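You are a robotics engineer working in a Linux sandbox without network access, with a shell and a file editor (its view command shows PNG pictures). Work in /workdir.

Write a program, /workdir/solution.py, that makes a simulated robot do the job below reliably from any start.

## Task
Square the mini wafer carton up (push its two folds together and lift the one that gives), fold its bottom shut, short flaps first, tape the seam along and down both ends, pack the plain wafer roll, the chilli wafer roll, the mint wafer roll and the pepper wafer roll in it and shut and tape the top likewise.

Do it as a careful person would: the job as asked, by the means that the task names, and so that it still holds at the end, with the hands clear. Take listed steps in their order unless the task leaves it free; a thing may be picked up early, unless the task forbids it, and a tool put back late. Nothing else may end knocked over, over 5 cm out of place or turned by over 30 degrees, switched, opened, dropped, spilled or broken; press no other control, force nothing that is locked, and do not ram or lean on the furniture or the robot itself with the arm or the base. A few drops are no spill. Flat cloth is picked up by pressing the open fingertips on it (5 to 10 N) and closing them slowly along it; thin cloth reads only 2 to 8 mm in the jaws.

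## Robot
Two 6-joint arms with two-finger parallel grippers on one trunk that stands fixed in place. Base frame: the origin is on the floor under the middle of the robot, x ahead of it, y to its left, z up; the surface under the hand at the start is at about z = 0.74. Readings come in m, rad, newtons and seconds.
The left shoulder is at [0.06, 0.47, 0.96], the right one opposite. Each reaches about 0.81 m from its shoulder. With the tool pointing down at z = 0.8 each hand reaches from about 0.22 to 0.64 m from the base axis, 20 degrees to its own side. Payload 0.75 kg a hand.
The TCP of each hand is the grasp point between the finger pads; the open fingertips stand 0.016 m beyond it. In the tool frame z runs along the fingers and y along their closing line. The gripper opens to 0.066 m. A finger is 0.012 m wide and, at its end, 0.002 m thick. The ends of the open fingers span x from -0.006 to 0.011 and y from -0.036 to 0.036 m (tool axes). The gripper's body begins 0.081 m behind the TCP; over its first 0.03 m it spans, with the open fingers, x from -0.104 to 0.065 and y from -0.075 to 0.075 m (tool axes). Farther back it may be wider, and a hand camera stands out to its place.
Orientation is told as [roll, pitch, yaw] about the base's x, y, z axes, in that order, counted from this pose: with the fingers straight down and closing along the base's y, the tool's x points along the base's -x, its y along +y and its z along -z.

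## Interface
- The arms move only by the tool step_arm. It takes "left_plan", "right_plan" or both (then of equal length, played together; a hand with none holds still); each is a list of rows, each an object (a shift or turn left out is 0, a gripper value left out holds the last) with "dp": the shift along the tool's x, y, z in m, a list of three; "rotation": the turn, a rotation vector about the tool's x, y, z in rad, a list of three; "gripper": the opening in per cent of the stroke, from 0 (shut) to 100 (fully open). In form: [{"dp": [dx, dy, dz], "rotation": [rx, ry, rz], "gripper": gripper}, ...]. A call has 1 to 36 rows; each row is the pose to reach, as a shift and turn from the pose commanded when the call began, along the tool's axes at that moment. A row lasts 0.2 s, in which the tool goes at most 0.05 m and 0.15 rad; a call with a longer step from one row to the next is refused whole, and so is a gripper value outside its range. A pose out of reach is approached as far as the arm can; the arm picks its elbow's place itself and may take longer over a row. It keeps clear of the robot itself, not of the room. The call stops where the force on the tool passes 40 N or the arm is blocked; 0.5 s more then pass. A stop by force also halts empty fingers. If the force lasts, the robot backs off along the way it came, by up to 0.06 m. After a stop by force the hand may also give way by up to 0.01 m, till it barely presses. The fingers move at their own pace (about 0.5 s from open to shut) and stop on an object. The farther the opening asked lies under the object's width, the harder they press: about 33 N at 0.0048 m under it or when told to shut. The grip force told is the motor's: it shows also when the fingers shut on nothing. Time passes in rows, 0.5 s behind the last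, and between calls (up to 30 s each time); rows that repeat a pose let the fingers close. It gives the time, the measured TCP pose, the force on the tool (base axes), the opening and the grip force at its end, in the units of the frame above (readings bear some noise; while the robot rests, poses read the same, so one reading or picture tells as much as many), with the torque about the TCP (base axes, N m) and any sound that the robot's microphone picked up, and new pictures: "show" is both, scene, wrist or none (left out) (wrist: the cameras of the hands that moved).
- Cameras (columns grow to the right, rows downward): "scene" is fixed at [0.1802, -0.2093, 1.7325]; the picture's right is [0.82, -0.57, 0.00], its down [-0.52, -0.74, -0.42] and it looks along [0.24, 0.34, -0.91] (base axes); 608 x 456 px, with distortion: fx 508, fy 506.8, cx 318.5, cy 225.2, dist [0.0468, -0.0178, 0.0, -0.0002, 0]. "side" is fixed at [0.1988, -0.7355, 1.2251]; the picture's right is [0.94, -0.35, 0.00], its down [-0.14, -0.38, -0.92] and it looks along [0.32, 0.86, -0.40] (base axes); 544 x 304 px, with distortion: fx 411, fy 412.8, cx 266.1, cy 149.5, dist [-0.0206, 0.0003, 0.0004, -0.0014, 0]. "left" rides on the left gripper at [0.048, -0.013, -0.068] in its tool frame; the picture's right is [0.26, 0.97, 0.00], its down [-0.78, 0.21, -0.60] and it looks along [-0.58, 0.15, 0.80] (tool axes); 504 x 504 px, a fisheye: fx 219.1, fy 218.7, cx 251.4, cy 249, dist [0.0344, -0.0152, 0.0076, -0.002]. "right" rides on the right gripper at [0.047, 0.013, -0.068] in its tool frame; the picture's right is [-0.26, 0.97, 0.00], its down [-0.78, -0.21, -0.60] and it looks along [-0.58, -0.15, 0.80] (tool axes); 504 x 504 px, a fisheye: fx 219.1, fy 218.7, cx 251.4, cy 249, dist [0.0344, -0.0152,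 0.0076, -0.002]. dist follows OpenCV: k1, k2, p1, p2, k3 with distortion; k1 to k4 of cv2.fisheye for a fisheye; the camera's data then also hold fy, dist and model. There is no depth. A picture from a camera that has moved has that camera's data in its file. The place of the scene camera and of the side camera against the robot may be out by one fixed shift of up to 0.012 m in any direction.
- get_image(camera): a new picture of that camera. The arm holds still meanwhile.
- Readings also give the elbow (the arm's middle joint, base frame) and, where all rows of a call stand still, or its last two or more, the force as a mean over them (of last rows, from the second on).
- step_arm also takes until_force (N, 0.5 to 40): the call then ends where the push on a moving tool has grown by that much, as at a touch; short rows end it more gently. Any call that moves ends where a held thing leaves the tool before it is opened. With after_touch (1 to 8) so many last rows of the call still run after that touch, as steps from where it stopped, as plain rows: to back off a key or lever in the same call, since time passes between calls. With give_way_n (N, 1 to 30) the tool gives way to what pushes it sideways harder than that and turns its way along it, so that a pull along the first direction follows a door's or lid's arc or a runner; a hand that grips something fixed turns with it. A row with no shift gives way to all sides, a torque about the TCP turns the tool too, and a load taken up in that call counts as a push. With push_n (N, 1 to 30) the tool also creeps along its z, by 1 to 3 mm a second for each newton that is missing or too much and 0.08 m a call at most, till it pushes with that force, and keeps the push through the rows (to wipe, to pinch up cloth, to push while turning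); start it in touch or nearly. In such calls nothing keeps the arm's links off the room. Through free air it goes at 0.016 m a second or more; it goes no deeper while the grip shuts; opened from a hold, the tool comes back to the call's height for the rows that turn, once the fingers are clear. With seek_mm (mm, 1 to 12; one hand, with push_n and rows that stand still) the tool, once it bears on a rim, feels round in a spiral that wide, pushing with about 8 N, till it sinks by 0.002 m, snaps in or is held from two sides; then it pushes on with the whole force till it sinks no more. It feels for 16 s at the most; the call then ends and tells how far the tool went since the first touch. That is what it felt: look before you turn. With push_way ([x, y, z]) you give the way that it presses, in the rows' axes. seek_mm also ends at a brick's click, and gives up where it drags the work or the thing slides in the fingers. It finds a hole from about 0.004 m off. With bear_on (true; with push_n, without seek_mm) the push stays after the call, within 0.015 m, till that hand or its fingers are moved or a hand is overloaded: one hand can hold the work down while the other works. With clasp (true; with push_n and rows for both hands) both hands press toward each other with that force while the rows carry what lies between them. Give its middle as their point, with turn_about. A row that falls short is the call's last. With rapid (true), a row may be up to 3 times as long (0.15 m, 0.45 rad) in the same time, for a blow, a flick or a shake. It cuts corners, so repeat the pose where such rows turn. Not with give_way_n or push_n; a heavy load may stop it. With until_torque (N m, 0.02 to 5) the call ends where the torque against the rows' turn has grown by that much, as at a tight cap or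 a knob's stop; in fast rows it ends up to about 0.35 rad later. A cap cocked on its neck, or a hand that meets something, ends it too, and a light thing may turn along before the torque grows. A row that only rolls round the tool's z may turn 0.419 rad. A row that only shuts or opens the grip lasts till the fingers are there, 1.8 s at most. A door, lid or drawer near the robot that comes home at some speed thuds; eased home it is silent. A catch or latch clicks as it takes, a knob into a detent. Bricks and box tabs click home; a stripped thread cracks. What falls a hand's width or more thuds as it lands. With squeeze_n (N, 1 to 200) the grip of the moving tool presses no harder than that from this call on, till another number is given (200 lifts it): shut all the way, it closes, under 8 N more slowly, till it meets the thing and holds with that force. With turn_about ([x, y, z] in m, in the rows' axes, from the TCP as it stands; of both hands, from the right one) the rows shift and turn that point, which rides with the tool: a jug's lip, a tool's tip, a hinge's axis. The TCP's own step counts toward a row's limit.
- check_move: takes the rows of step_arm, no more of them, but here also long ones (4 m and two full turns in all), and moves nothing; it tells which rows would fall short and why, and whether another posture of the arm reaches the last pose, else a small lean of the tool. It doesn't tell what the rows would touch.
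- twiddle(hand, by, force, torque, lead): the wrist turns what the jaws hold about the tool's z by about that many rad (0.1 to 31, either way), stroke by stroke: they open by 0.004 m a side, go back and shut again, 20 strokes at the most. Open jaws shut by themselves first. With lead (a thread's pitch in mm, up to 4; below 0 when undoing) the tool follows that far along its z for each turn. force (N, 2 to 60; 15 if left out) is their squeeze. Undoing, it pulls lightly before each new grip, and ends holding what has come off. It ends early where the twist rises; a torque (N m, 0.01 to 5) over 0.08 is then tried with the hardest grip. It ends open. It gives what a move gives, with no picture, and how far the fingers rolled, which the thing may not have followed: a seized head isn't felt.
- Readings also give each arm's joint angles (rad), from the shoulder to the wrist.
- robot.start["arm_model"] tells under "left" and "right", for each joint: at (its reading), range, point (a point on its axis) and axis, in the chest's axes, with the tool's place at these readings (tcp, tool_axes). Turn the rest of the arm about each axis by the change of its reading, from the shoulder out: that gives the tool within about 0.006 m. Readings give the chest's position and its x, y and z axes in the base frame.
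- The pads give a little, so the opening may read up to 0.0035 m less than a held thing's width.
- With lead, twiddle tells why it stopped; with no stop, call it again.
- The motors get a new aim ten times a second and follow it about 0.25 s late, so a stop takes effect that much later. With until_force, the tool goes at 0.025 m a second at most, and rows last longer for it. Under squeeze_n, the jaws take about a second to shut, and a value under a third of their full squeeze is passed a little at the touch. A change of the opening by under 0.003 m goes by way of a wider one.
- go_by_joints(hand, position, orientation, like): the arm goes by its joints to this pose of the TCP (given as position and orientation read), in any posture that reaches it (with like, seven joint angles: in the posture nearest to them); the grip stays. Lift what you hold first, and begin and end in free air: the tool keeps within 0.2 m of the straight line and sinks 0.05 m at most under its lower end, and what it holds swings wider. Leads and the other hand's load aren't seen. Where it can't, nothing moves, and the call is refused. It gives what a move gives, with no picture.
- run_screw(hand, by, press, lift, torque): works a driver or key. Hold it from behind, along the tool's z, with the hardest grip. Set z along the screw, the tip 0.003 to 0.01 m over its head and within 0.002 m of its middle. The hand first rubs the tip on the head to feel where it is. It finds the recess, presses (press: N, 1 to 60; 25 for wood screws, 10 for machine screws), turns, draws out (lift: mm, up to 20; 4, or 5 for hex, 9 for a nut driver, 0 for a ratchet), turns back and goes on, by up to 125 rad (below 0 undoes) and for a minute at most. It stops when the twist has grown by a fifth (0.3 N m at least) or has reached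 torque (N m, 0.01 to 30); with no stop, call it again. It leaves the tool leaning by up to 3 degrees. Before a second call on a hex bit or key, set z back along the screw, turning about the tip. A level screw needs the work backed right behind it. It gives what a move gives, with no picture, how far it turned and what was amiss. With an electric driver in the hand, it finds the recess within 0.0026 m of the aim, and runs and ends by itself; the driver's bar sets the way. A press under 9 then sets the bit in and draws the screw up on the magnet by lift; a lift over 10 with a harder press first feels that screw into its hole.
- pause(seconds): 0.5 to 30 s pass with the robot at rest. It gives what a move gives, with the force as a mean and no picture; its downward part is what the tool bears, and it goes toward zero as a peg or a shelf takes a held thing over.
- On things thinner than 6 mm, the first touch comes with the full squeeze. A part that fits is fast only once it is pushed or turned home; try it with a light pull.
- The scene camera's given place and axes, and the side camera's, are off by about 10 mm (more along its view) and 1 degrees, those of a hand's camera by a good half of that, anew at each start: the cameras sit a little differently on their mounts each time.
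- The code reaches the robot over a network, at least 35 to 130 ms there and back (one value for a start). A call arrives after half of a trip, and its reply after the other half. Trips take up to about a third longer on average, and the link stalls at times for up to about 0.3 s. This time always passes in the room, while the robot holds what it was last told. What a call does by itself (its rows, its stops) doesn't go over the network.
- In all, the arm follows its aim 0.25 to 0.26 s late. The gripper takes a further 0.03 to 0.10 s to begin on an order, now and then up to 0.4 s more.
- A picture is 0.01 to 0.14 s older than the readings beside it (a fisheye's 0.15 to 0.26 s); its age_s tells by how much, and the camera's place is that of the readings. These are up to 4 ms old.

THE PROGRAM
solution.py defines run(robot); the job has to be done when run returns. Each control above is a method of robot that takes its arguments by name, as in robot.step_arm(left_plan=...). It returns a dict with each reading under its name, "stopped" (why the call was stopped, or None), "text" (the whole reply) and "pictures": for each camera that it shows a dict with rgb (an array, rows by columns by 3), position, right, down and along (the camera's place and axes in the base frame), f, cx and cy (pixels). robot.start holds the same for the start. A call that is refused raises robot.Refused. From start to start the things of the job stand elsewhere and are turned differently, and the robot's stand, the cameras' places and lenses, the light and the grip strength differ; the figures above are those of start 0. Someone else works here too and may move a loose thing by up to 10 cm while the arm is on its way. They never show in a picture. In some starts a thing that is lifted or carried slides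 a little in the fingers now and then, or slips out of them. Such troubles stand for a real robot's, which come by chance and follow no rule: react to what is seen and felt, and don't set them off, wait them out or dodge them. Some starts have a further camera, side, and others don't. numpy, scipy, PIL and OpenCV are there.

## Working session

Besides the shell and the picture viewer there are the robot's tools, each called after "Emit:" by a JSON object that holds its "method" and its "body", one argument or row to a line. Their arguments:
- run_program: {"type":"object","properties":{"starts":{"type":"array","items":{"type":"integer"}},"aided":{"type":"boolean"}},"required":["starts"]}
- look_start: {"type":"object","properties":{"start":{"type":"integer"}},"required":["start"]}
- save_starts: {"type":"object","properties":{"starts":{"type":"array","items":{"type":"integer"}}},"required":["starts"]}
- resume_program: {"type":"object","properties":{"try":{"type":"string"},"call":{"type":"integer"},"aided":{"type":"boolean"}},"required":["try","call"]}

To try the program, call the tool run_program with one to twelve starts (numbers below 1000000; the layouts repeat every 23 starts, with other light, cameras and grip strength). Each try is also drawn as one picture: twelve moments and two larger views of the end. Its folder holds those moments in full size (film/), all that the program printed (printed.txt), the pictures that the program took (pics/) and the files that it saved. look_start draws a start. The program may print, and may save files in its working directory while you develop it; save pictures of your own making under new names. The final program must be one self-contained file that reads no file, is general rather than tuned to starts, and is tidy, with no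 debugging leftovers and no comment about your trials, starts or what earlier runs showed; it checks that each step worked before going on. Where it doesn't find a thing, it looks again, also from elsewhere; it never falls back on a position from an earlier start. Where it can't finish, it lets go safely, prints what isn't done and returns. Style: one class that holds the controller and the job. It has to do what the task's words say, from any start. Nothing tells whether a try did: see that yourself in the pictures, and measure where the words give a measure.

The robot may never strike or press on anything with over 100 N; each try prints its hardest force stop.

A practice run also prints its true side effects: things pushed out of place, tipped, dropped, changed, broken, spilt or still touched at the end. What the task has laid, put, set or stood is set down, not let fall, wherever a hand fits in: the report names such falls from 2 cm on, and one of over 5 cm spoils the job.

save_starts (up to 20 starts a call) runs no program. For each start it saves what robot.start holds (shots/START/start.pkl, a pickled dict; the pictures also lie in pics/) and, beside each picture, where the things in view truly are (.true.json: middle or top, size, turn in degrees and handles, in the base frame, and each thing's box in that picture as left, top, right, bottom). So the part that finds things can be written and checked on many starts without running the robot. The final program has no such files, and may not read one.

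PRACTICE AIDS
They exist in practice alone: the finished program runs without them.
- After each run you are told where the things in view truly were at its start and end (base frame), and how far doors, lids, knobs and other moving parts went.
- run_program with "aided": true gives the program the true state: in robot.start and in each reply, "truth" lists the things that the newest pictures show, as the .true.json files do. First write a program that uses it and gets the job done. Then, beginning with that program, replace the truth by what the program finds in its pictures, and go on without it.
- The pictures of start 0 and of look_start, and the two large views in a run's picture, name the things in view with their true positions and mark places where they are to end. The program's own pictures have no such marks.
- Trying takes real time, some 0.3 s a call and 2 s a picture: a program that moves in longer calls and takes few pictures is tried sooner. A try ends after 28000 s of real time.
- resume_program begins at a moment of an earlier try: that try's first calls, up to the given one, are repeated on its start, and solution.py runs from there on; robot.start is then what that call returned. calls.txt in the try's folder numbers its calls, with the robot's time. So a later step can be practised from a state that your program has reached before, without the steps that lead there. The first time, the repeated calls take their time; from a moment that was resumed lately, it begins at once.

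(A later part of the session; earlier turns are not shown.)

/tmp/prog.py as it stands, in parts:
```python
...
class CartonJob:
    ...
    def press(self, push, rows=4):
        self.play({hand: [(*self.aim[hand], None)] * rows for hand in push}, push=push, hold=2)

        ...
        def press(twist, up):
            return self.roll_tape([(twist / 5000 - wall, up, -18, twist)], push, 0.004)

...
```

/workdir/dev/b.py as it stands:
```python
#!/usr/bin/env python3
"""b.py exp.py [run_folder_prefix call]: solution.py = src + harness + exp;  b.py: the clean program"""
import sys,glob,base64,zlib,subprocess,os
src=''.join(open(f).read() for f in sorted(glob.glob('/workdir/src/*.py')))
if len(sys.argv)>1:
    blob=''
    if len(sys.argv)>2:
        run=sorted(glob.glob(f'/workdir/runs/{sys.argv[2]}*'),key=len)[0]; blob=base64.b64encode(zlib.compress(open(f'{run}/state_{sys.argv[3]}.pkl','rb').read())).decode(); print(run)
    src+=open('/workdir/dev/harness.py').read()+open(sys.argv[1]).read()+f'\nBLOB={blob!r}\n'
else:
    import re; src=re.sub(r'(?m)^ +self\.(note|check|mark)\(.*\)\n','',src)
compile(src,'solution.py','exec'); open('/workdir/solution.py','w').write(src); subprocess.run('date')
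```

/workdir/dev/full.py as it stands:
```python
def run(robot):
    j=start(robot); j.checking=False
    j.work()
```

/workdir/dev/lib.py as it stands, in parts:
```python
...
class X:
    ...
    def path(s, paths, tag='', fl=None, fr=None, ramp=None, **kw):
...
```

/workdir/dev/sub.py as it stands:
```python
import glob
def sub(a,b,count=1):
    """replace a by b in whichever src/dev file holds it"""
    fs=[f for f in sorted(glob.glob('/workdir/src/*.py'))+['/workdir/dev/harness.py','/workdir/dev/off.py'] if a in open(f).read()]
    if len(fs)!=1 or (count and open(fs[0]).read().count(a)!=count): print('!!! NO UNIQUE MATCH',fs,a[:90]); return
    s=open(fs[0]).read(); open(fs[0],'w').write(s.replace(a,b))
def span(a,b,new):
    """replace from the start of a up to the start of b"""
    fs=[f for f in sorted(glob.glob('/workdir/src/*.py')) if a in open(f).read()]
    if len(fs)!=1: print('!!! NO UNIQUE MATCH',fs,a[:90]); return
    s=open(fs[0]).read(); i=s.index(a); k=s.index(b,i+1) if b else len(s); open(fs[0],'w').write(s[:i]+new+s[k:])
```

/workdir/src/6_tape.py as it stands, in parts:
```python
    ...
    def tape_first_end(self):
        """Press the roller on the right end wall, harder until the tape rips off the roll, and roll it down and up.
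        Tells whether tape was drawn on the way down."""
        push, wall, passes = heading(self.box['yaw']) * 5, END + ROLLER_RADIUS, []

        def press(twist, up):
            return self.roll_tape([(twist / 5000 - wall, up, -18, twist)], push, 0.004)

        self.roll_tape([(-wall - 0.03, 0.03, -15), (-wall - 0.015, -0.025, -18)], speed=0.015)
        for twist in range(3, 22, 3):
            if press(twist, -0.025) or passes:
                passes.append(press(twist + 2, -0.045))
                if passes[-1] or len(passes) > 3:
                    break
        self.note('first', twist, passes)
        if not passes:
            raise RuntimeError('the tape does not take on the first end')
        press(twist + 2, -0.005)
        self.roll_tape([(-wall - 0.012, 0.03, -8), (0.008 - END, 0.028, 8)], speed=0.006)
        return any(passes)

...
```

Emit:
{"method": "resume_program", "body": {
  "try": "109_start62",
  "call": 384,
  "aided": true
}}

```text
start 62: the program ran to its end; ended at 895 s after 52 calls; force stops 0; side effects: mixed case back top is still touched; mixed case front top is still touched; tape gun is still touched; picture: runs/111_start62/film.png
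truly, at the start (base frame, m): mini wafer carton middle [0.365, 0.032, 0.742], turned -90.0 degrees; plain wafer roll middle [0.25, 0.27, 0.765], turned -88.0 degrees; mini wafer carton inside top [0.33, 0.032, 0.816], turned -90.0 degrees; chilli wafer roll middle [0.336, 0.262, 0.765], turned -93.0 degrees; mint wafer roll middle [0.422, 0.27, 0.765], turned -89.0 degrees; pepper wafer roll middle [0.508, 0.262, 0.765], turned -92.0 degrees; mini wafer carton front bottom flap middle [0.287, 0.032, 0.742], turned to 0.0 degrees (shut 90.0, open 0.0); mini wafer carton left bottom flap middle [0.291, 0.08, 0.748], turned to 0.0 degrees (shut 90.0, open 0.0); mini wafer carton left wall middle [0.365, 0.08, 0.748], turned to 2.0 degrees (shut 90.0, open 0.0); mini wafer carton back bottom flap middle [0.287, -0.112, 0.751], turned to 0.0 degrees (shut 90.0, open 0.0); mini wafer carton back wall middle [0.365, -0.112, 0.751], turned to 178.0 degrees (shut 90.0, open 0.0); mini wafer carton front top flap middle [0.443, 0.032, 0.742], turned to 0.0 degrees (shut 90.0, open 0.0); mini wafer carton left top flap middle [0.439, 0.08, 0.748], turned to 0.0 degrees (shut 90.0, open 0.0); mini wafer carton back top flap middle [0.443, -0.112, 0.751], turned to 0.0 degrees (shut 90.0, open 0.0); red tape gun middle [0.384, -0.376, 0.769], turned 10.0 degrees
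truly, at the end (base frame, m): mini wafer carton middle [0.426, -0.034, 0.782], turned -39.0 degrees; chilli wafer roll middle [0.452, -0.147, 0.772], turned -132.0 degrees; mint wafer roll middle [0.41, -0.114, 0.769], turned -128.0 degrees; mini wafer carton left top flap middle [0.314, -0.039, 0.819], turned to 90.0 degrees (shut 90.0, open 0.0); mini wafer carton front top flap middle [0.403, -0.063, 0.823], turned to 90.3 degrees (shut 90.0, open 0.0); mini wafer carton back top flap middle [0.357, -0.123, 0.823], turned to 90.3 degrees (shut 90.0, open 0.0); mini wafer carton left wall middle [0.285, -0.017, 0.782], turned to 89.1 degrees (shut 90.0, open 0.0); red tape gun middle [0.591, -0.262, 1.018], turned 155.0 degrees; mini wafer carton back wall middle [0.334, -0.151, 0.782], turned to 90.9 degrees (shut 90.0, open 0.0); mini wafer carton right top flap middle [0.446, -0.146, 0.819], turned to 90.0 degrees (shut 90.0, open 0.0); mini wafer carton right wall middle [0.475, -0.169, 0.782], turned to 89.1 degrees (shut 90.0, open 0.0); carton leaflet middle [0.744, -0.04, 0.873], turned -90.0 degrees
truly, parts that move: mini wafer carton front bottom flap turns from 90 (shut) to 0 (open) degrees: 0 at the start, 0 to 0 on the way, 0 at the end; mini wafer carton left bottom flap turns from 90 (shut) to 0 (open) degrees: 0 at the start, 0 to 0 on the way, 0 at the end; mini wafer carton left wall turns from 90 (shut) to 0 (open) degrees: 2 at the start, 2 to 89.1 on the way, 89.1 at the end; mini wafer carton back bottom flap turns from 90 (shut) to 0 (open) degrees: 0 at the start, 0 to 0 on the way, 0 at the end; mini wafer carton back wall turns from 90 (shut) to 0 (open) degrees: 178 at the start, 90.9 to 178 on the way, 90.9 at the end; mini wafer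 carton front top flap turns from 90 (shut) to 0 (open) degrees: 0 at the start, 0 to 90.3 on the way, 90.3 at the end; mini wafer carton left top flap turns from 90 (shut) to 0 (open) degrees: 0 at the start, 0 to 90 on the way, 90 at the end; mini wafer carton back top flap turns from 90 (shut) to 0 (open) degrees: 0 at the start, 0 to 90.3 on the way, 90.3 at the end
--- more 2 force 5 speed 0.004
#385 held 0.915 0.136 0.033 0.142 -49.462 1.073 178.820
twist 11 up -0.045 heard: rip, snap, rip roller -139,1,-47 est -118,-3,-36 g=23.5/23 90 c=380,-92,782 yaw -39 tilt 90
twist 11 up 0.002 heard: rip, snap, rip, rip roller -140,2,-5 est -116,-2,7 g=23.7/23 90 c=380,-92,782 yaw -39 tilt 90
--- more 5 force 5 speed 0.004
#393 held 0.922 0.142 0.029 0.142 -48.740 -0.005 178.080
twist 14 up -0.045 heard: rip, snap, rip roller -139,2,-46 est -115,-5,-33 g=24.2/23 90 c=380,-92,782 yaw -39 tilt 90
twist 14 up 0.002 heard: snap, rip roller -139,4,-3 est -113,-4,11 g=24.7/22 90 c=380,-92,782 yaw -39 tilt 90
--- more 2 force 9 speed 0.004
#401 held 0.921 0.148 0.021 0.141 -47.807 -3.033 177.284
twist 5 up -0.045 heard: rip, snap, rip roller -138,4,-48 est -122,1,-43 g=23.5/23 90 c=380,-92,782 yaw -39 tilt 90
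twist 5 up 0.002 heard: rip, snap, rip, rip roller -138,3,-6 est -122,1,1 g=23.5/24 90 c=380,-92,782 yaw -39 tilt 90
--- more 5 force 9 speed 0.004
#407 held 0.924 0.150 0.018 0.142 -47.707 -4.341 178.054
twist 8 up -0.045 heard: rip, snap, rip roller -138,4,-47 est -119,-0,-39 g=24.4/23 90 c=380,-92,782 yaw -39 tilt 90
twist 8 up 0.002 heard: rip, snap, rip, rip roller -137,5,-3 est -119,1,3 g=24.4/22 90 c=380,-92,782 yaw -39 tilt 90
--- more 2 force 5 speed 0.002
#413 held 0.913 0.150 0.012 0.145 -48.489 -6.899 178.596
twist 5 up -0.045 heard: rip, rip, snap, rip roller -138,4,-45 est -135,1,-44 g=22.9/23 90 c=380,-92,782 yaw -39 tilt 90
twist 5 up 0.002 heard: rip, snap, rip, rip roller -138,6,-2 est -133,3,0 g=23.2/22 90 c=380,-92,782 yaw -39 tilt 90
--- more 8 force 5 speed 0.004
#419 held 0.926 0.151 0.013 0.148 -49.446 -6.717 178.497
twist 11 up -0.045 heard: rip, rip, snap, rip roller -138,5,-43 est -124,-2,-38 g=25.0/24 90 c=380,-92,782 yaw -39 tilt 90
twist 11 up 0.002 heard: rip, snap, rip, rip roller -107,-4,20 est -116,-3,16 g=23.3/21 90 c=380,-92,782 yaw -39 tilt 90
```

```bash
cd /workdir; cat > /tmp/e.py <<'E'
import sys; sys.path.insert(0,'/workdir/dev')
from sub import *
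sub('''(-wall - 0.015, -0.025, -18)], speed=0.015)
        for twist in range(3, 22, 3):
            if press(twist, -0.025) or passes:
''','''(-wall - 0.015, -0.01, -18)], speed=0.015)
        for twist in range(3, 22, 3):
            if passes or press(twist, -0.01):
                press(twist + 2, -0.023)
''')
sub("press(twist + 2, -0.005)","press(twist + 2, -0.002)")
E
python /tmp/e.py; python dev/b.py dev/full.py
```

```text
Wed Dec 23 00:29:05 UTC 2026
```

Emit:
{"method": "run_program", "body": {
  "starts": [62,29,115,70,71,72,74,76,80,84],
  "aided": true
}}

```text
start 62: the program ran to its end; ended at 891 s after 416 calls; force stops 0; side effects: none; picture: runs/112_start62/film.png
truly, at the start (base frame, m): mini wafer carton middle [0.365, 0.032, 0.742], turned -90.0 degrees; plain wafer roll middle [0.25, 0.27, 0.765], turned -88.0 degrees; mini wafer carton inside top [0.33, 0.032, 0.816], turned -90.0 degrees; chilli wafer roll middle [0.336, 0.262, 0.765], turned -93.0 degrees; mint wafer roll middle [0.422, 0.27, 0.765], turned -89.0 degrees; pepper wafer roll middle [0.508, 0.262, 0.765], turned -92.0 degrees; mini wafer carton front bottom flap middle [0.287, 0.032, 0.742], turned to 0.0 degrees (shut 90.0, open 0.0); mini wafer carton left bottom flap middle [0.291, 0.08, 0.748], turned to 0.0 degrees (shut 90.0, open 0.0); mini wafer carton left wall middle [0.365, 0.08, 0.748], turned to 2.0 degrees (shut 90.0, open 0.0); mini wafer carton back bottom flap middle [0.287, -0.112, 0.751], turned to 0.0 degrees (shut 90.0, open 0.0); mini wafer carton back wall middle [0.365, -0.112, 0.751], turned to 178.0 degrees (shut 90.0, open 0.0); mini wafer carton front top flap middle [0.443, 0.032, 0.742], turned to 0.0 degrees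 (shut 90.0, open 0.0); mini wafer carton left top flap middle [0.439, 0.08, 0.748], turned to 0.0 degrees (shut 90.0, open 0.0); mini wafer carton back top flap middle [0.443, -0.112, 0.751], turned to 0.0 degrees (shut 90.0, open 0.0); red tape gun middle [0.384, -0.376, 0.769], turned 10.0 degrees
truly, at the end (base frame, m): mini wafer carton middle [0.452, -0.034, 0.782], turned -88.0 degrees; plain wafer roll middle [0.378, 0.054, 0.772], turned -177.0 degrees; mini wafer carton inside top [0.377, -0.036, 0.748], turned -88.0 degrees; chilli wafer roll middle [0.387, -0.131, 0.772], turned -177.0 degrees; mint wafer roll middle [0.378, -0.006, 0.769], turned -177.0 degrees; pepper wafer roll middle [0.381, -0.068, 0.769], turned -176.0 degrees; red tape gun middle [0.395, -0.382, 0.769], turned 5.0 degrees; mini wafer carton right wall middle [0.381, -0.159, 0.782], turned to 89.1 degrees (shut 90.0, open 0.0); mini wafer carton right top flap middle [0.379, -0.122, 0.819], turned to 89.9 degrees (shut 90.0, open 0.0); mini wafer carton left wall middle [0.374, 0.085, 0.782], turned to 89.1 degrees (shut 90.0, open 0.0); mini wafer carton back top flap middle [0.34, -0.039, 0.823], turned to 90.0 degrees (shut 90.0, open 0.0); mini wafer carton left top flap middle [0.376, 0.048, 0.819], turned to 89.9 degrees (shut 90.0, open 0.0)
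truly, parts that move: mini wafer carton front bottom flap turns from 90 (shut) to 0 (open) degrees: 0 at the start, 0 to 90.3 on the way, 90 at the end; mini wafer carton left bottom flap turns from 90 (shut) to 0 (open) degrees: 0 at the start, 0 to 106.9 on the way, 89.7 at the end; mini wafer carton left wall turns from 90 (shut) to 0 (open) degrees: 2 at the start, 2 to 135 on the way, 89.1 at the end; mini wafer carton back bottom flap turns from 90 (shut) to 0 (open) degrees: 0 at the start, 0 to 90.3 on the way, 90 at the end; mini wafer carton back wall turns from 90 (shut) to 0 (open) degrees: 178 at the start, 45 to 178 on the way, 90.9 at the end; mini wafer carton front top flap turns from 90 (shut) to 0 (open) degrees: 0 at the start, -0.5 to 90.3 on the way, 90.3 at the end; mini wafer carton left top flap turns from 90 (shut) to 0 (open) degrees: 0 at the start, 0 to 107 on the way, 89.9 at the end; mini wafer carton back top flap turns from 90 (shut) to 0 (open) degrees: 0 at the start, -2.1 to 90.3 on the way, 90 at the end
The carton is packed and taped.

start 29: the program ran to its end; ended at 923 s after 429 calls; force stops 0; side effects: none; picture: runs/112_start29/film.png
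truly, at the start (base frame, m): mini wafer carton middle [0.478, 0.049, 0.742], turned -107.0 degrees; plain wafer roll middle [0.341, 0.245, 0.765], turned -95.0 degrees; mini wafer carton inside top [0.445, 0.059, 0.816], turned -107.0 degrees; chilli wafer roll middle [0.451, 0.276, 0.765], turned -87.0 degrees; mint wafer roll middle [0.522, 0.27, 0.765], turned -89.0 degrees; pepper wafer roll middle [0.626, 0.236, 0.765], turned -108.0 degrees; mini wafer carton back bottom flap middle [0.361, -0.066, 0.751], turned to 0.0 degrees (shut 90.0, open 0.0); mini wafer carton back wall middle [0.435, -0.089, 0.751], turned to 178.0 degrees (shut 90.0, open 0.0); mini wafer carton front bottom flap middle [0.404, 0.072, 0.742], turned to 0.0 degrees (shut 90.0, open 0.0); mini wafer carton left bottom flap middle [0.422, 0.116, 0.748], turned to 0.0 degrees (shut 90.0, open 0.0); mini wafer carton back top flap middle [0.509, -0.112, 0.751], turned to 0.0 degrees (shut 90.0, open 0.0); mini wafer carton left wall middle [0.492, 0.095, 0.748], turned to 2.0 degrees (shut 90.0, open 0.0); mini wafer carton front top flap middle [0.552, 0.026, 0.742], turned to 0.0 degrees (shut 90.0, open 0.0); mini wafer carton left top flap middle [0.563, 0.073, 0.748], turned to 0.0 degrees (shut 90.0, open 0.0); red tape gun middle [0.484, -0.376, 0.769], turned 10.0 degrees
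truly, at the end (base frame, m): mini wafer carton middle [0.454, -0.035, 0.782], turned -89.0 degrees; plain wafer roll middle [0.379, 0.054, 0.772], turned -174.0 degrees; mini wafer carton inside top [0.379, -0.036, 0.748], turned -89.0 degrees; chilli wafer roll middle [0.384, -0.132, 0.772], turned -178.0 degrees; mint wafer roll middle [0.378, -0.003, 0.769], turned -178.0 degrees; pepper wafer roll middle [0.38, -0.071, 0.769], turned -178.0 degrees; red tape gun middle [0.502, -0.392, 0.769], turned -1.0 degrees; mini wafer carton right wall middle [0.38, -0.16, 0.782], turned to 88.4 degrees (shut 90.0, open 0.0); mini wafer carton right top flap middle [0.379, -0.123, 0.819], turned to 89.9 degrees (shut 90.0, open 0.0); mini wafer carton left wall middle [0.378, 0.084, 0.782], turned to 88.4 degrees (shut 90.0, open 0.0); mini wafer carton back top flap middle [0.342, -0.04, 0.823], turned to 89.9 degrees (shut 90.0, open 0.0); mini wafer carton left top flap middle [0.379, 0.047, 0.819], turned to 89.9 degrees (shut 90.0, open 0.0)
truly, parts that move: mini wafer carton back bottom flap turns from 90 (shut) to 0 (open) degrees: 0 at the start, 0 to 90.3 on the way, 90 at the end; mini wafer carton back wall turns from 90 (shut) to 0 (open) degrees: 178 at the start, 45 to 178 on the way, 91.6 at the end; mini wafer carton front bottom flap turns from 90 (shut) to 0 (open) degrees: 0 at the start, 0 to 90.3 on the way, 90 at the end; mini wafer carton left bottom flap turns from 90 (shut) to 0 (open) degrees: 0 at the start, 0 to 106.9 on the way, 89.7 at the end; mini wafer carton back top flap turns from 90 (shut) to 0 (open) degrees: 0 at the start, -1.4 to 90.3 on the way, 89.9 at the end; mini wafer carton left wall turns from 90 (shut) to 0 (open) degrees: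 2 at the start, 2 to 135 on the way, 88.4 at the end; mini wafer carton front top flap turns from 90 (shut) to 0 (open) degrees: 0 at the start, -1.8 to 90.3 on the way, 90.3 at the end; mini wafer carton left top flap turns from 90 (shut) to 0 (open) degrees: 0 at the start, 0 to 107.1 on the way, 89.9 at the end
The carton is packed and taped.

start 115: the program ran to its end; ended at 994 s after 485 calls; force stops 0; side effects: none; picture: runs/112_start115/film.png
truly, at the start (base frame, m): mini wafer carton middle [0.469, 0.064, 0.742], turned -104.0 degrees; plain wafer roll middle [0.23, 0.271, 0.765], turned -89.0 degrees; mini wafer carton inside top [0.435, 0.072, 0.816], turned -104.0 degrees; chilli wafer roll middle [0.305, 0.28, 0.765], turned -93.0 degrees; mint wafer roll middle [0.423, 0.352, 0.765], turned -86.0 degrees; pepper wafer roll middle [0.518, 0.318, 0.765], turned -118.0 degrees; mini wafer carton back bottom flap middle [0.358, -0.058, 0.751], turned to 0.0 degrees (shut 90.0, open 0.0); mini wafer carton right bottom flap middle [0.35, -0.105, 0.744], turned to -0.0 degrees (shut 90.0, open 0.0); mini wafer carton front bottom flap middle [0.393, 0.083, 0.742], turned to 0.0 degrees (shut 90.0, open 0.0); mini wafer carton back wall middle [0.433, -0.077, 0.751], turned to 178.0 degrees (shut 90.0, open 0.0); mini wafer carton right wall middle [0.421, -0.123, 0.744], turned to 2.0 degrees (shut 90.0, open 0.0); mini wafer carton left bottom flap middle [0.409, 0.128, 0.748], turned to 0.0 degrees (shut 90.0, open 0.0); mini wafer carton left wall middle [0.48, 0.11, 0.748], turned to 2.0 degrees (shut 90.0, open 0.0); mini wafer carton back top flap middle [0.508, -0.096, 0.751], turned to 0.0 degrees (shut 90.0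, open 0.0); mini wafer carton front top flap middle [0.544, 0.044, 0.742], turned to 0.0 degrees (shut 90.0, open 0.0); mini wafer carton left top flap middle [0.552, 0.092, 0.748], turned to 0.0 degrees (shut 90.0, open 0.0)
truly, at the end (base frame, m): mini wafer carton middle [0.463, -0.036, 0.782], turned -89.0 degrees; plain wafer roll middle [0.383, 0.056, 0.772], turned 2.0 degrees; mini wafer carton inside top [0.388, -0.037, 0.748], turned -89.0 degrees; chilli wafer roll middle [0.393, -0.132, 0.772], turned -178.0 degrees; mint wafer roll middle [0.384, -0.011, 0.769], turned -173.0 degrees; pepper wafer roll middle [0.388, -0.07, 0.769], turned -176.0 degrees; red tape gun middle [0.391, -0.328, 0.769], turned 9.0 degrees; mini wafer carton right wall middle [0.39, -0.16, 0.782], turned to 88.9 degrees (shut 90.0, open 0.0); mini wafer carton right top flap middle [0.389, -0.123, 0.819], turned to 89.9 degrees (shut 90.0, open 0.0); mini wafer carton right bottom flap middle [0.389, -0.123, 0.745], turned to 89.7 degrees (shut 90.0, open 0.0); mini wafer carton left wall middle [0.386, 0.084, 0.782], turned to 88.9 degrees (shut 90.0, open 0.0); mini wafer carton back top flap middle [0.351, -0.04, 0.823], turned to 90.0 degrees (shut 90.0, open 0.0); mini wafer carton left top flap middle [0.388, 0.047, 0.819], turned to 89.9 degrees (shut 90.0, open 0.0)
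truly, parts that move: mini wafer carton back bottom flap turns from 90 (shut) to 0 (open) degrees: 0 at the start, 0 to 90.3 on the way, 90 at the end; mini wafer carton right bottom flap turns from 90 (shut) to 0 (open) degrees: -0 at the start, -0 to 106.5 on the way, 89.7 at the end; mini wafer carton front bottom flap turns from 90 (shut) to 0 (open) degrees: 0 at the start, 0 to 90.3 on the way, 90 at the end; mini wafer carton back wall turns from 90 (shut) to 0 (open) degrees: 178 at the start, 45 to 178 on the way, 91.1 at the end; mini wafer carton right wall turns from 90 (shut) to 0 (open) degrees: 2 at the start, 2 to 135 on the way, 88.9 at the end; mini wafer carton left bottom flap turns from 90 (shut) to 0 (open) degrees: 0 at the start, 0 to 106.9 on the way, 89.7 at the end; mini wafer carton left wall turns from 90 (shut) to 0 (open) degrees: 2 at the start, 2 to 135 on the way, 88.9 at the end; mini wafer carton back top flap turns from 90 (shut) to 0 (open) degrees: 0 at the start, -2.1 to 90.3 on the way, 90 at the end
#219 take_roll |l 218,300,765 e=0,0,0 F=-1,-1,6 g=65/0  STOP stopped in row 12 (left hand): the force on the tool changed by as muc
Trouble while trying to pack the plain roll: the hand does not get down round the plain roll.
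#240 take_roll |l 220,244,763 e=0,0,0 F=-3,3,14 g=65/0  STOP stopped in row 13 (left hand): the force on the tool changed by as muc
#285 take_roll |l 415,378,891 e=0,0,0 F=1,0,2 g=25/0  STOP stopped in row 8 (left hand): the held thing left the tool; the comman
Trouble while trying to pack the mint roll: stopped in row 8 (left hand): the held thing left the tool; the commanded pose is now the measured one.
#337 take_roll |l 524,342,940 e=0,0,0 F=-3,1,-1 g=21/0 heard: thud STOP stopped in row 9 (left hand): the held thing left the tool; the comman
Trouble while trying to pack the pepper roll: stopped in row 9 (left hand): the held thing left the tool; the commanded pose is now the measured one.
The carton is packed and taped.

start 70: the program ran to its end; ended at 1014 s after 495 calls; force stops 0; side effects: none; picture: runs/112_start70/film.png
truly, at the start (base frame, m): mini wafer carton middle [0.432, 0.033, 0.742], turned -88.0 degrees; plain wafer roll middle [0.285, 0.288, 0.765], turned -98.0 degrees; mini wafer carton inside top [0.398, 0.031, 0.816], turned -88.0 degrees; chilli wafer roll middle [0.394, 0.282, 0.765], turned -91.0 degrees; mint wafer roll middle [0.472, 0.322, 0.765], turned -102.0 degrees; pepper wafer roll middle [0.559, 0.294, 0.765], turned -103.0 degrees; mini wafer carton back bottom flap middle [0.36, -0.115, 0.751], turned to 0.0 degrees (shut 90.0, open 0.0); mini wafer carton front bottom flap middle [0.355, 0.03, 0.742], turned to 0.0 degrees (shut 90.0, open 0.0); mini wafer carton left bottom flap middle [0.357, 0.077, 0.748], turned to 0.0 degrees (shut 90.0, open 0.0); mini wafer carton right bottom flap middle [0.366, -0.163, 0.744], turned to -0.0 degrees (shut 90.0, open 0.0); mini wafer carton back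 wall middle [0.438, -0.112, 0.751], turned to 178.0 degrees (shut 90.0, open 0.0); mini wafer carton left wall middle [0.431, 0.08, 0.748], turned to 2.0 degrees (shut 90.0, open 0.0); mini wafer carton right wall middle [0.44, -0.16, 0.744], turned to 2.0 degrees (shut 90.0, open 0.0); mini wafer carton back top flap middle [0.515, -0.109, 0.751], turned to 0.0 degrees (shut 90.0, open 0.0); mini wafer carton front top flap middle [0.51, 0.035, 0.742], turned to 0.0 degrees (shut 90.0, open 0.0); mini wafer carton left top flap middle [0.504, 0.083, 0.748], turned to 0.0 degrees (shut 90.0, open 0.0)
truly, at the end (base frame, m): mini wafer carton middle [0.456, -0.035, 0.782], turned -88.0 degrees; plain wafer roll middle [0.38, 0.056, 0.772], turned -177.0 degrees; mini wafer carton inside top [0.382, -0.037, 0.748], turned -88.0 degrees; chilli wafer roll middle [0.387, -0.132, 0.772], turned 0.0 degrees; mint wafer roll middle [0.38, -0.074, 0.769], turned -177.0 degrees; pepper wafer roll middle [0.385, -0.005, 0.769], turned -180.0 degrees; red tape gun middle [0.443, -0.328, 0.769], turned 9.0 degrees; mini wafer carton right wall middle [0.385, -0.16, 0.782], turned to 88.9 degrees (shut 90.0, open 0.0); mini wafer carton right top flap middle [0.384, -0.124, 0.819], turned to 89.9 degrees (shut 90.0, open 0.0); mini wafer carton right bottom flap middle [0.384, -0.124, 0.745], turned to 89.7 degrees (shut 90.0, open 0.0); mini wafer carton left wall middle [0.378, 0.083, 0.782], turned to 88.9 degrees (shut 90.0, open 0.0); mini wafer carton back top flap middle [0.344, -0.041, 0.823], turned to 90.0 degrees (shut 90.0, open 0.0); mini wafer carton left top flap middle [0.38, 0.046, 0.819], turned to 89.9 degrees (shut 90.0, open 0.0)
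truly, parts that move: mini wafer carton back bottom flap turns from 90 (shut) to 0 (open) degrees: 0 at the start, 0 to 90.3 on the way, 90 at the end; mini wafer carton front bottom flap turns from 90 (shut) to 0 (open) degrees: 0 at the start, 0 to 90.3 on the way, 90 at the end; mini wafer carton left bottom flap turns from 90 (shut) to 0 (open) degrees: 0 at the start, 0 to 107 on the way, 89.7 at the end; mini wafer carton right bottom flap turns from 90 (shut) to 0 (open) degrees: -0 at the start, -0 to 105.4 on the way, 89.7 at the end; mini wafer carton back wall turns from 90 (shut) to 0 (open) degrees: 178 at the start, 45 to 178 on the way, 91.1 at the end; mini wafer carton left wall turns from 90 (shut) to 0 (open) degrees: 2 at the start, 2 to 135 on the way, 88.9 at the end; mini wafer carton right wall turns from 90 (shut) to 0 (open) degrees: 2 at the start, 2 to 135 on the way, 88.9 at the end; mini wafer carton back top flap turns from 90 (shut) to 0 (open) degrees: 0 at the start, -1.2 to 90.3 on the way, 90 at the end
#281 take_roll |l 392,309,939 e=0,0,0 F=1,-1,0 g=19/0  STOP stopped in row 9 (left hand): the held thing left the tool; the comman
Trouble while trying to pack the chilli roll: stopped in row 9 (left hand): the held thing left the tool; the commanded pose is now the measured one.
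#379 shut_flaps |r 416,-66,837 e=0,0,0 F=0,-0,5 g=38/0  STOP stopped in row 14 (right hand): the held thing left the tool; the comm
Trouble while trying to fold the long top flaps: stopped in row 14 (right hand): the held thing left the tool; the commanded pose is now the measured one.
The carton is packed and taped.

start 71: the program ran to its end; ended at 1195 s after 564 calls; force stops 0; side effects: none; picture: runs/112_start71/film.png
truly, at the start (base frame, m): mini wafer carton middle [0.383, 0.056, 0.742], turned -93.0 degrees; plain wafer roll middle [0.294, 0.248, 0.765], turned -81.0 degrees; mini wafer carton inside top [0.348, 0.058, 0.816], turned -93.0 degrees; chilli wafer roll middle [0.374, 0.277, 0.765], turned -94.0 degrees; mint wafer roll middle [0.474, 0.311, 0.765], turned -102.0 degrees; pepper wafer roll middle [0.571, 0.319, 0.765], turned -104.0 degrees; mini wafer carton front bottom flap middle [0.305, 0.06, 0.742], turned to 0.0 degrees (shut 90.0, open 0.0); mini wafer carton left bottom flap middle [0.311, 0.107, 0.748], turned to 0.0 degrees (shut 90.0, open 0.0); mini wafer carton back bottom flap middle [0.299, -0.085, 0.751], turned to 0.0 degrees (shut 90.0, open 0.0); mini wafer carton left wall middle [0.385, 0.104, 0.748], turned to 2.0 degrees (shut 90.0, open 0.0); mini wafer carton back wall middle [0.376, -0.089, 0.751], turned to 178.0 degrees (shut 90.0, open 0.0); mini wafer carton right bottom flap middle [0.3, -0.133, 0.744], turned to -0.0 degrees (shut 90.0, open 0.0); mini wafer carton right wall middle [0.374, -0.137, 0.744], turned to 2.0 degrees (shut 90.0, open 0.0); mini wafer carton front top flap middle [0.46, 0.052, 0.742], turned to 0.0 degrees (shut 90.0, open 0.0); mini wafer carton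 left top flap middle [0.459, 0.1, 0.748], turned to 0.0 degrees (shut 90.0, open 0.0); mini wafer carton back top flap middle [0.454, -0.092, 0.751], turned to 0.0 degrees (shut 90.0, open 0.0)
truly, at the end (base frame, m): mini wafer carton middle [0.458, -0.036, 0.782], turned -88.0 degrees; plain wafer roll middle [0.38, 0.053, 0.772], turned -175.0 degrees; mini wafer carton inside top [0.384, -0.038, 0.748], turned -88.0 degrees; chilli wafer roll middle [0.395, -0.133, 0.772], turned 2.0 degrees; mint wafer roll middle [0.383, -0.003, 0.769], turned -178.0 degrees; pepper wafer roll middle [0.379, -0.071, 0.769], turned -176.0 degrees; red tape gun middle [0.448, -0.38, 0.769], turned 6.0 degrees; mini wafer carton right wall middle [0.387, -0.16, 0.782], turned to 89.7 degrees (shut 90.0, open 0.0); mini wafer carton right top flap middle [0.386, -0.123, 0.819], turned to 89.9 degrees (shut 90.0, open 0.0); mini wafer carton left wall middle [0.38, 0.084, 0.782], turned to 89.7 degrees (shut 90.0, open 0.0); mini wafer carton right bottom flap middle [0.386, -0.123, 0.745], turned to 89.7 degrees (shut 90.0, open 0.0); mini wafer carton left top flap middle [0.381, 0.047, 0.819], turned to 89.9 degrees (shut 90.0, open 0.0); mini wafer carton back top flap middle [0.346, -0.039, 0.823], turned to 90.0 degrees (shut 90.0, open 0.0)
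truly, parts that move: mini wafer carton front bottom flap turns from 90 (shut) to 0 (open) degrees: 0 at the start, 0 to 90.3 on the way, 90 at the end; mini wafer carton left bottom flap turns from 90 (shut) to 0 (open) degrees: 0 at the start, 0 to 107 on the way, 89.7 at the end; mini wafer carton back bottom flap turns from 90 (shut) to 0 (open) degrees: 0 at the start, 0 to 90.3 on the way, 90 at the end; mini wafer carton left wall turns from 90 (shut) to 0 (open) degrees: 2 at the start, 2 to 135 on the way, 89.7 at the end; mini wafer carton back wall turns from 90 (shut) to 0 (open) degrees: 178 at the start, 45 to 178 on the way, 90.3 at the end; mini wafer carton right bottom flap turns from 90 (shut) to 0 (open) degrees: -0 at the start, -0 to 106.3 on the way, 89.7 at the end; mini wafer carton right wall turns from 90 (shut) to 0 (open) degrees: 2 at the start, 2 to 135 on the way, 89.7 at the end; mini wafer carton front top flap turns from 90 (shut) to 0 (open) degrees: 0 at the start, -2.3 to 90.3 on the way, 90.3 at the end
#97 shut_flaps |r 411,-130,912 e=0,0,0 F=2,2,6 g=38/0  STOP stopped in row 15 (right hand): the held thing left the tool; the comm
Trouble while trying to fold the long bottom flaps: stopped in row 15 (right hand): the held thing left the tool; the commanded pose is now the measured one.
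Trouble while trying to pack the chilli roll: the left arm does not reach [ 0.347 -0.152  0.95 ].
Trouble while trying to pack the pepper roll: the carton does not go where it is turned to.
Trouble while trying to pack the pepper roll: the carton does not go where it is turned to.
The carton is packed and taped.

start 72: the program ran to its end; ended at 1079 s after 496 calls; force stops 0; side effects: none; picture: runs/112_start72/film.png
truly, at the start (base frame, m): mini wafer carton middle [0.481, 0.055, 0.742], turned -95.0 degrees; plain wafer roll middle [0.289, 0.295, 0.765], turned -76.0 degrees; mini wafer carton inside top [0.447, 0.059, 0.816], turned -95.0 degrees; chilli wafer roll middle [0.374, 0.261, 0.765], turned -87.0 degrees; mint wafer roll middle [0.463, 0.295, 0.765], turned -96.0 degrees; pepper wafer roll middle [0.549, 0.288, 0.765], turned -95.0 degrees; mini wafer carton back bottom flap middle [0.391, -0.082, 0.751], turned to 0.0 degrees (shut 90.0, open 0.0); mini wafer carton front bottom flap middle [0.404, 0.062, 0.742], turned to 0.0 degrees (shut 90.0, open 0.0); mini wafer carton right bottom flap middle [0.391, -0.13, 0.744], turned to -0.0 degrees (shut 90.0, open 0.0); mini wafer carton left bottom flap middle [0.412, 0.109, 0.748], turned to 0.0 degrees (shut 90.0, open 0.0); mini wafer carton back wall middle [0.468, -0.089, 0.751], turned to 178.0 degrees (shut 90.0, open 0.0); mini wafer carton right wall middle [0.464, -0.136, 0.744], turned to 2.0 degrees (shut 90.0, open 0.0); mini wafer carton left wall middle [0.485, 0.103, 0.748], turned to 2.0 degrees (shut 90.0, open 0.0); mini wafer carton back top flap middle [0.545, -0.096, 0.751], turned to 0.0 degrees (shut 90.0, open 0.0); mini wafer carton right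 top flap middle [0.537, -0.143, 0.744], turned to -0.0 degrees (shut 90.0, open 0.0); mini wafer carton front top flap middle [0.558, 0.049, 0.742], turned to 0.0 degrees (shut 90.0, open 0.0)
truly, at the end (base frame, m): mini wafer carton middle [0.453, -0.034, 0.782], turned -90.0 degrees; plain wafer roll middle [0.38, 0.054, 0.772], turned -174.0 degrees; mini wafer carton inside top [0.379, -0.034, 0.748], turned -90.0 degrees; chilli wafer roll middle [0.386, -0.13, 0.772], turned -178.0 degrees; mint wafer roll middle [0.376, -0.001, 0.769], turned -177.0 degrees; pepper wafer roll middle [0.381, -0.063, 0.769], turned -177.0 degrees; red tape gun middle [0.441, -0.389, 0.769], turned -2.0 degrees; mini wafer carton right wall middle [0.38, -0.158, 0.782], turned to 88.1 degrees (shut 90.0, open 0.0); mini wafer carton right top flap middle [0.378, -0.121, 0.819], turned to 89.9 degrees (shut 90.0, open 0.0); mini wafer carton right bottom flap middle [0.378, -0.121, 0.745], turned to 89.7 degrees (shut 90.0, open 0.0); mini wafer carton left wall middle [0.378, 0.085, 0.782], turned to 88.1 degrees (shut 90.0, open 0.0); mini wafer carton back top flap middle [0.342, -0.039, 0.823], turned to 90.0 degrees (shut 90.0, open 0.0); mini wafer carton left top flap middle [0.38, 0.049, 0.819], turned to 89.9 degrees (shut 90.0, open 0.0)
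truly, parts that move: mini wafer carton back bottom flap turns from 90 (shut) to 0 (open) degrees: 0 at the start, -1.3 to 90.3 on the way, 90 at the end; mini wafer carton front bottom flap turns from 90 (shut) to 0 (open) degrees: 0 at the start, -1.1 to 90.3 on the way, 90 at the end; mini wafer carton right bottom flap turns from 90 (shut) to 0 (open) degrees: -0 at the start, -0 to 106.2 on the way, 89.7 at the end; mini wafer carton left bottom flap turns from 90 (shut) to 0 (open) degrees: 0 at the start, 0 to 107.1 on the way, 89.7 at the end; mini wafer carton back wall turns from 90 (shut) to 0 (open) degrees: 178 at the start, 45 to 178 on the way, 91.9 at the end; mini wafer carton right wall turns from 90 (shut) to 0 (open) degrees: 2 at the start, 2 to 135 on the way, 88.1 at the end; mini wafer carton left wall turns from 90 (shut) to 0 (open) degrees: 2 at the start, 2 to 135 on the way, 88.1 at the end; mini wafer carton back top flap turns from 90 (shut) to 0 (open) degrees: 0 at the start, -1.8 to 90.3 on the way, 90 at the end
The carton is packed and taped.

start 74: the program ran to its end; ended at 961 s after 449 calls; force stops 0; side effects: none; picture: runs/112_start74/film.png
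truly, at the start (base frame, m): mini wafer carton middle [0.28, 0.056, 0.742], turned -79.0 degrees; plain wafer roll middle [0.25, 0.296, 0.765], turned -82.0 degrees; mini wafer carton inside top [0.246, 0.049, 0.816], turned -79.0 degrees; chilli wafer roll middle [0.336, 0.269, 0.765], turned -85.0 degrees; mint wafer roll middle [0.425, 0.275, 0.765], turned -80.0 degrees; pepper wafer roll middle [0.524, 0.305, 0.765], turned -82.0 degrees; mini wafer carton left wall middle [0.27, 0.102, 0.748], turned to 2.0 degrees (shut 90.0, open 0.0); mini wafer carton front top flap middle [0.356, 0.071, 0.742], turned to 0.0 degrees (shut 90.0, open 0.0); mini wafer carton left top flap middle [0.343, 0.117, 0.748], turned to 0.0 degrees (shut 90.0, open 0.0); mini wafer carton front bottom flap middle [0.204, 0.04, 0.742], turned to 0.0 degrees (shut 90.0, open 0.0); mini wafer carton left bottom flap middle [0.198, 0.088, 0.748], turned to 0.0 degrees (shut 90.0, open 0.0); mini wafer carton back wall middle [0.308, -0.087, 0.751], turned to 178.0 degrees (shut 90.0, open 0.0); mini wafer carton back top flap middle [0.385, -0.071, 0.751], turned to 0.0 degrees (shut 90.0, open 0.0); mini wafer carton back bottom flap middle [0.232, -0.102, 0.751], turned to 0.0 degrees (shut 90.0, open 0.0); mini wafer carton right wall middle [0.318, -0.133, 0.744], turned to 2.0 degrees (shut 90.0, open 0.0); mini wafer carton right top flap middle [0.39, -0.119, 0.744], turned to -0.0 degrees (shut 90.0, open 0.0)
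truly, at the end (base frame, m): mini wafer carton middle [0.45, -0.029, 0.782], turned -88.0 degrees; plain wafer roll middle [0.374, 0.062, 0.772], turned -177.0 degrees; mini wafer carton inside top [0.376, -0.031, 0.748], turned -88.0 degrees; chilli wafer roll middle [0.375, -0.117, 0.772], turned -178.0 degrees; mint wafer roll middle [0.379, -0.065, 0.769], turned 179.0 degrees; pepper wafer roll middle [0.378, 0.001, 0.769], turned -178.0 degrees; red tape gun middle [0.389, -0.38, 0.769], turned 4.0 degrees; mini wafer carton right wall middle [0.38, -0.154, 0.782], turned to 88.8 degrees (shut 90.0, open 0.0); mini wafer carton right top flap middle [0.378, -0.118, 0.819], turned to 89.9 degrees (shut 90.0, open 0.0); mini wafer carton right bottom flap middle [0.378, -0.118, 0.745], turned to 89.7 degrees (shut 90.0, open 0.0); mini wafer carton left wall middle [0.372, 0.089, 0.782], turned to 88.8 degrees (shut 90.0, open 0.0); mini wafer carton back top flap middle [0.339, -0.035, 0.823], turned to 90.0 degrees (shut 90.0, open 0.0); mini wafer carton left top flap middle [0.374, 0.052, 0.819], turned to 89.9 degrees (shut 90.0, open 0.0)
truly, parts that move: mini wafer carton left wall turns from 90 (shut) to 0 (open) degrees: 2 at the start, 2 to 135 on the way, 88.8 at the end; mini wafer carton front top flap turns from 90 (shut) to 0 (open) degrees: 0 at the start, -1.1 to 90.3 on the way, 90.2 at the end; mini wafer carton left top flap turns from 90 (shut) to 0 (open) degrees: 0 at the start, 0 to 107.4 on the way, 89.9 at the end; mini wafer carton front bottom flap turns from 90 (shut) to 0 (open) degrees: 0 at the start, 0 to 90.3 on the way, 90 at the end; mini wafer carton left bottom flap turns from 90 (shut) to 0 (open) degrees: 0 at the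 start, 0 to 107.1 on the way, 89.7 at the end; mini wafer carton back wall turns from 90 (shut) to 0 (open) degrees: 178 at the start, 45 to 178 on the way, 91.2 at the end; mini wafer carton back top flap turns from 90 (shut) to 0 (open) degrees: 0 at the start, -2.1 to 90.3 on the way, 90 at the end; mini wafer carton back bottom flap turns from 90 (shut) to 0 (open) degrees: 0 at the start, 0 to 90.3 on the way, 90 at the end
#337 shut_flaps |r 418,-64,836 e=0,0,0 F=2,1,7 g=39/0  STOP stopped in row 14 (right hand): the held thing left the tool; the comm
Trouble while trying to fold the long top flaps: stopped in row 14 (right hand): the held thing left the tool; the commanded pose is now the measured one.
The carton is packed and taped.

start 76: the program ran to its end; ended at 1165 s after 536 calls; force stops 0; side effects: none; picture: runs/112_start76/film.png
truly, at the start (base frame, m): mini wafer carton middle [0.365, 0.032, 0.742], turned -90.0 degrees; plain wafer roll middle [0.25, 0.27, 0.765], turned -88.0 degrees; mini wafer carton inside top [0.33, 0.032, 0.816], turned -90.0 degrees; chilli wafer roll middle [0.336, 0.262, 0.765], turned -93.0 degrees; mint wafer roll middle [0.422, 0.27, 0.765], turned -89.0 degrees; pepper wafer roll middle [0.508, 0.262, 0.765], turned -92.0 degrees; mini wafer carton left bottom flap middle [0.291, 0.08, 0.748], turned to 0.0 degrees (shut 90.0, open 0.0); mini wafer carton front bottom flap middle [0.287, 0.032, 0.742], turned to 0.0 degrees (shut 90.0, open 0.0); mini wafer carton left wall middle [0.365, 0.08, 0.748], turned to 2.0 degrees (shut 90.0, open 0.0); mini wafer carton back bottom flap middle [0.287, -0.112, 0.751], turned to 0.0 degrees (shut 90.0, open 0.0); mini wafer carton left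 top flap middle [0.439, 0.08, 0.748], turned to 0.0 degrees (shut 90.0, open 0.0); mini wafer carton back wall middle [0.365, -0.112, 0.751], turned to 178.0 degrees (shut 90.0, open 0.0); mini wafer carton front top flap middle [0.443, 0.032, 0.742], turned to 0.0 degrees (shut 90.0, open 0.0); mini wafer carton back top flap middle [0.443, -0.112, 0.751], turned to 0.0 degrees (shut 90.0, open 0.0)
truly, at the end (base frame, m): mini wafer carton middle [0.447, -0.038, 0.782], turned -87.0 degrees; plain wafer roll middle [0.37, 0.054, 0.772], turned -179.0 degrees; mini wafer carton inside top [0.373, -0.042, 0.748], turned -87.0 degrees; chilli wafer roll middle [0.383, -0.133, 0.772], turned -177.0 degrees; mint wafer roll middle [0.379, -0.074, 0.769], turned -179.0 degrees; pepper wafer roll middle [0.371, -0.015, 0.769], turned -175.0 degrees; red tape gun middle [0.397, -0.394, 0.769], turned -2.0 degrees; mini wafer carton right wall middle [0.379, -0.162, 0.782], turned to 91.5 degrees (shut 90.0, open 0.0); mini wafer carton right top flap middle [0.378, -0.125, 0.819], turned to 89.9 degrees (shut 90.0, open 0.0); mini wafer carton left wall middle [0.367, 0.081, 0.782], turned to 91.5 degrees (shut 90.0, open 0.0); mini wafer carton left top flap middle [0.368, 0.045, 0.819], turned to 89.9 degrees (shut 90.0, open 0.0); mini wafer carton back top flap middle [0.336, -0.04, 0.823], turned to 89.9 degrees (shut 90.0, open 0.0)
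truly, parts that move: mini wafer carton left bottom flap turns from 90 (shut) to 0 (open) degrees: 0 at the start, 0 to 106.8 on the way, 89.7 at the end; mini wafer carton front bottom flap turns from 90 (shut) to 0 (open) degrees: 0 at the start, -0.9 to 90.3 on the way, 90 at the end; mini wafer carton left wall turns from 90 (shut) to 0 (open) degrees: 2 at the start, 2 to 135 on the way, 91.5 at the end; mini wafer carton back bottom flap turns from 90 (shut) to 0 (open) degrees: 0 at the start, -1 to 90.4 on the way, 89.9 at the end; mini wafer carton left top flap turns from 90 (shut) to 0 (open) degrees: 0 at the start, 0 to 106.7 on the way, 89.9 at the end; mini wafer carton back wall turns from 90 (shut) to 0 (open) degrees: 178 at the start, 45 to 178 on the way, 88.5 at the end; mini wafer carton front top flap turns from 90 (shut) to 0 (open) degrees: 0 at the start, -2.4 to 90.4 on the way, 90.2 at the end; mini wafer carton back top flap turns from 90 (shut) to 0 (open) degrees: 0 at the start, -3 to 90.3 on the way, 89.9 at the end
#189 take_gun |r 410,-406,880 e=0,0,0 F=0,0,1 g=0/17  STOP stopped in row 14 (right hand): the held thing left the tool; the comm
Trouble while trying to tape the bottom: stopped in row 14 (right hand): the held thing left the tool; the commanded pose is now the measured one.
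The carton is packed and taped.

start 80: the program ran to its end; ended at 857 s after 406 calls; force stops 0; side effects: none; picture: runs/112_start80/film.png
truly, at the start (base frame, m): mini wafer carton middle [0.365, 0.032, 0.742], turned -90.0 degrees; plain wafer roll middle [0.25, 0.27, 0.765], turned -88.0 degrees; mini wafer carton inside top [0.33, 0.032, 0.816], turned -90.0 degrees; chilli wafer roll middle [0.336, 0.262, 0.765], turned -93.0 degrees; mint wafer roll middle [0.422, 0.27, 0.765], turned -89.0 degrees; pepper wafer roll middle [0.508, 0.262, 0.765], turned -92.0 degrees; mini wafer carton front bottom flap middle [0.287, 0.032, 0.742], turned to 0.0 degrees (shut 90.0, open 0.0); mini wafer carton left bottom flap middle [0.291, 0.08, 0.748], turned to 0.0 degrees (shut 90.0, open 0.0); mini wafer carton back bottom flap middle [0.287, -0.112, 0.751], turned to 0.0 degrees (shut 90.0, open 0.0); mini wafer carton left wall middle [0.365, 0.08, 0.748], turned to 2.0 degrees (shut 90.0, open 0.0); mini wafer carton back wall middle [0.365, -0.112, 0.751], turned to 178.0 degrees (shut 90.0, open 0.0); mini wafer carton front top flap middle [0.443, 0.032, 0.742], turned to 0.0 degrees (shut 90.0, open 0.0); mini wafer carton left top flap middle [0.439, 0.08, 0.748], turned to 0.0 degrees (shut 90.0, open 0.0); mini wafer carton back top flap middle [0.443, -0.112, 0.751], turned to 0.0 degrees (shut 90.0, open 0.0); red tape gun middle [0.384, -0.376, 0.769], turned 10.0 degrees
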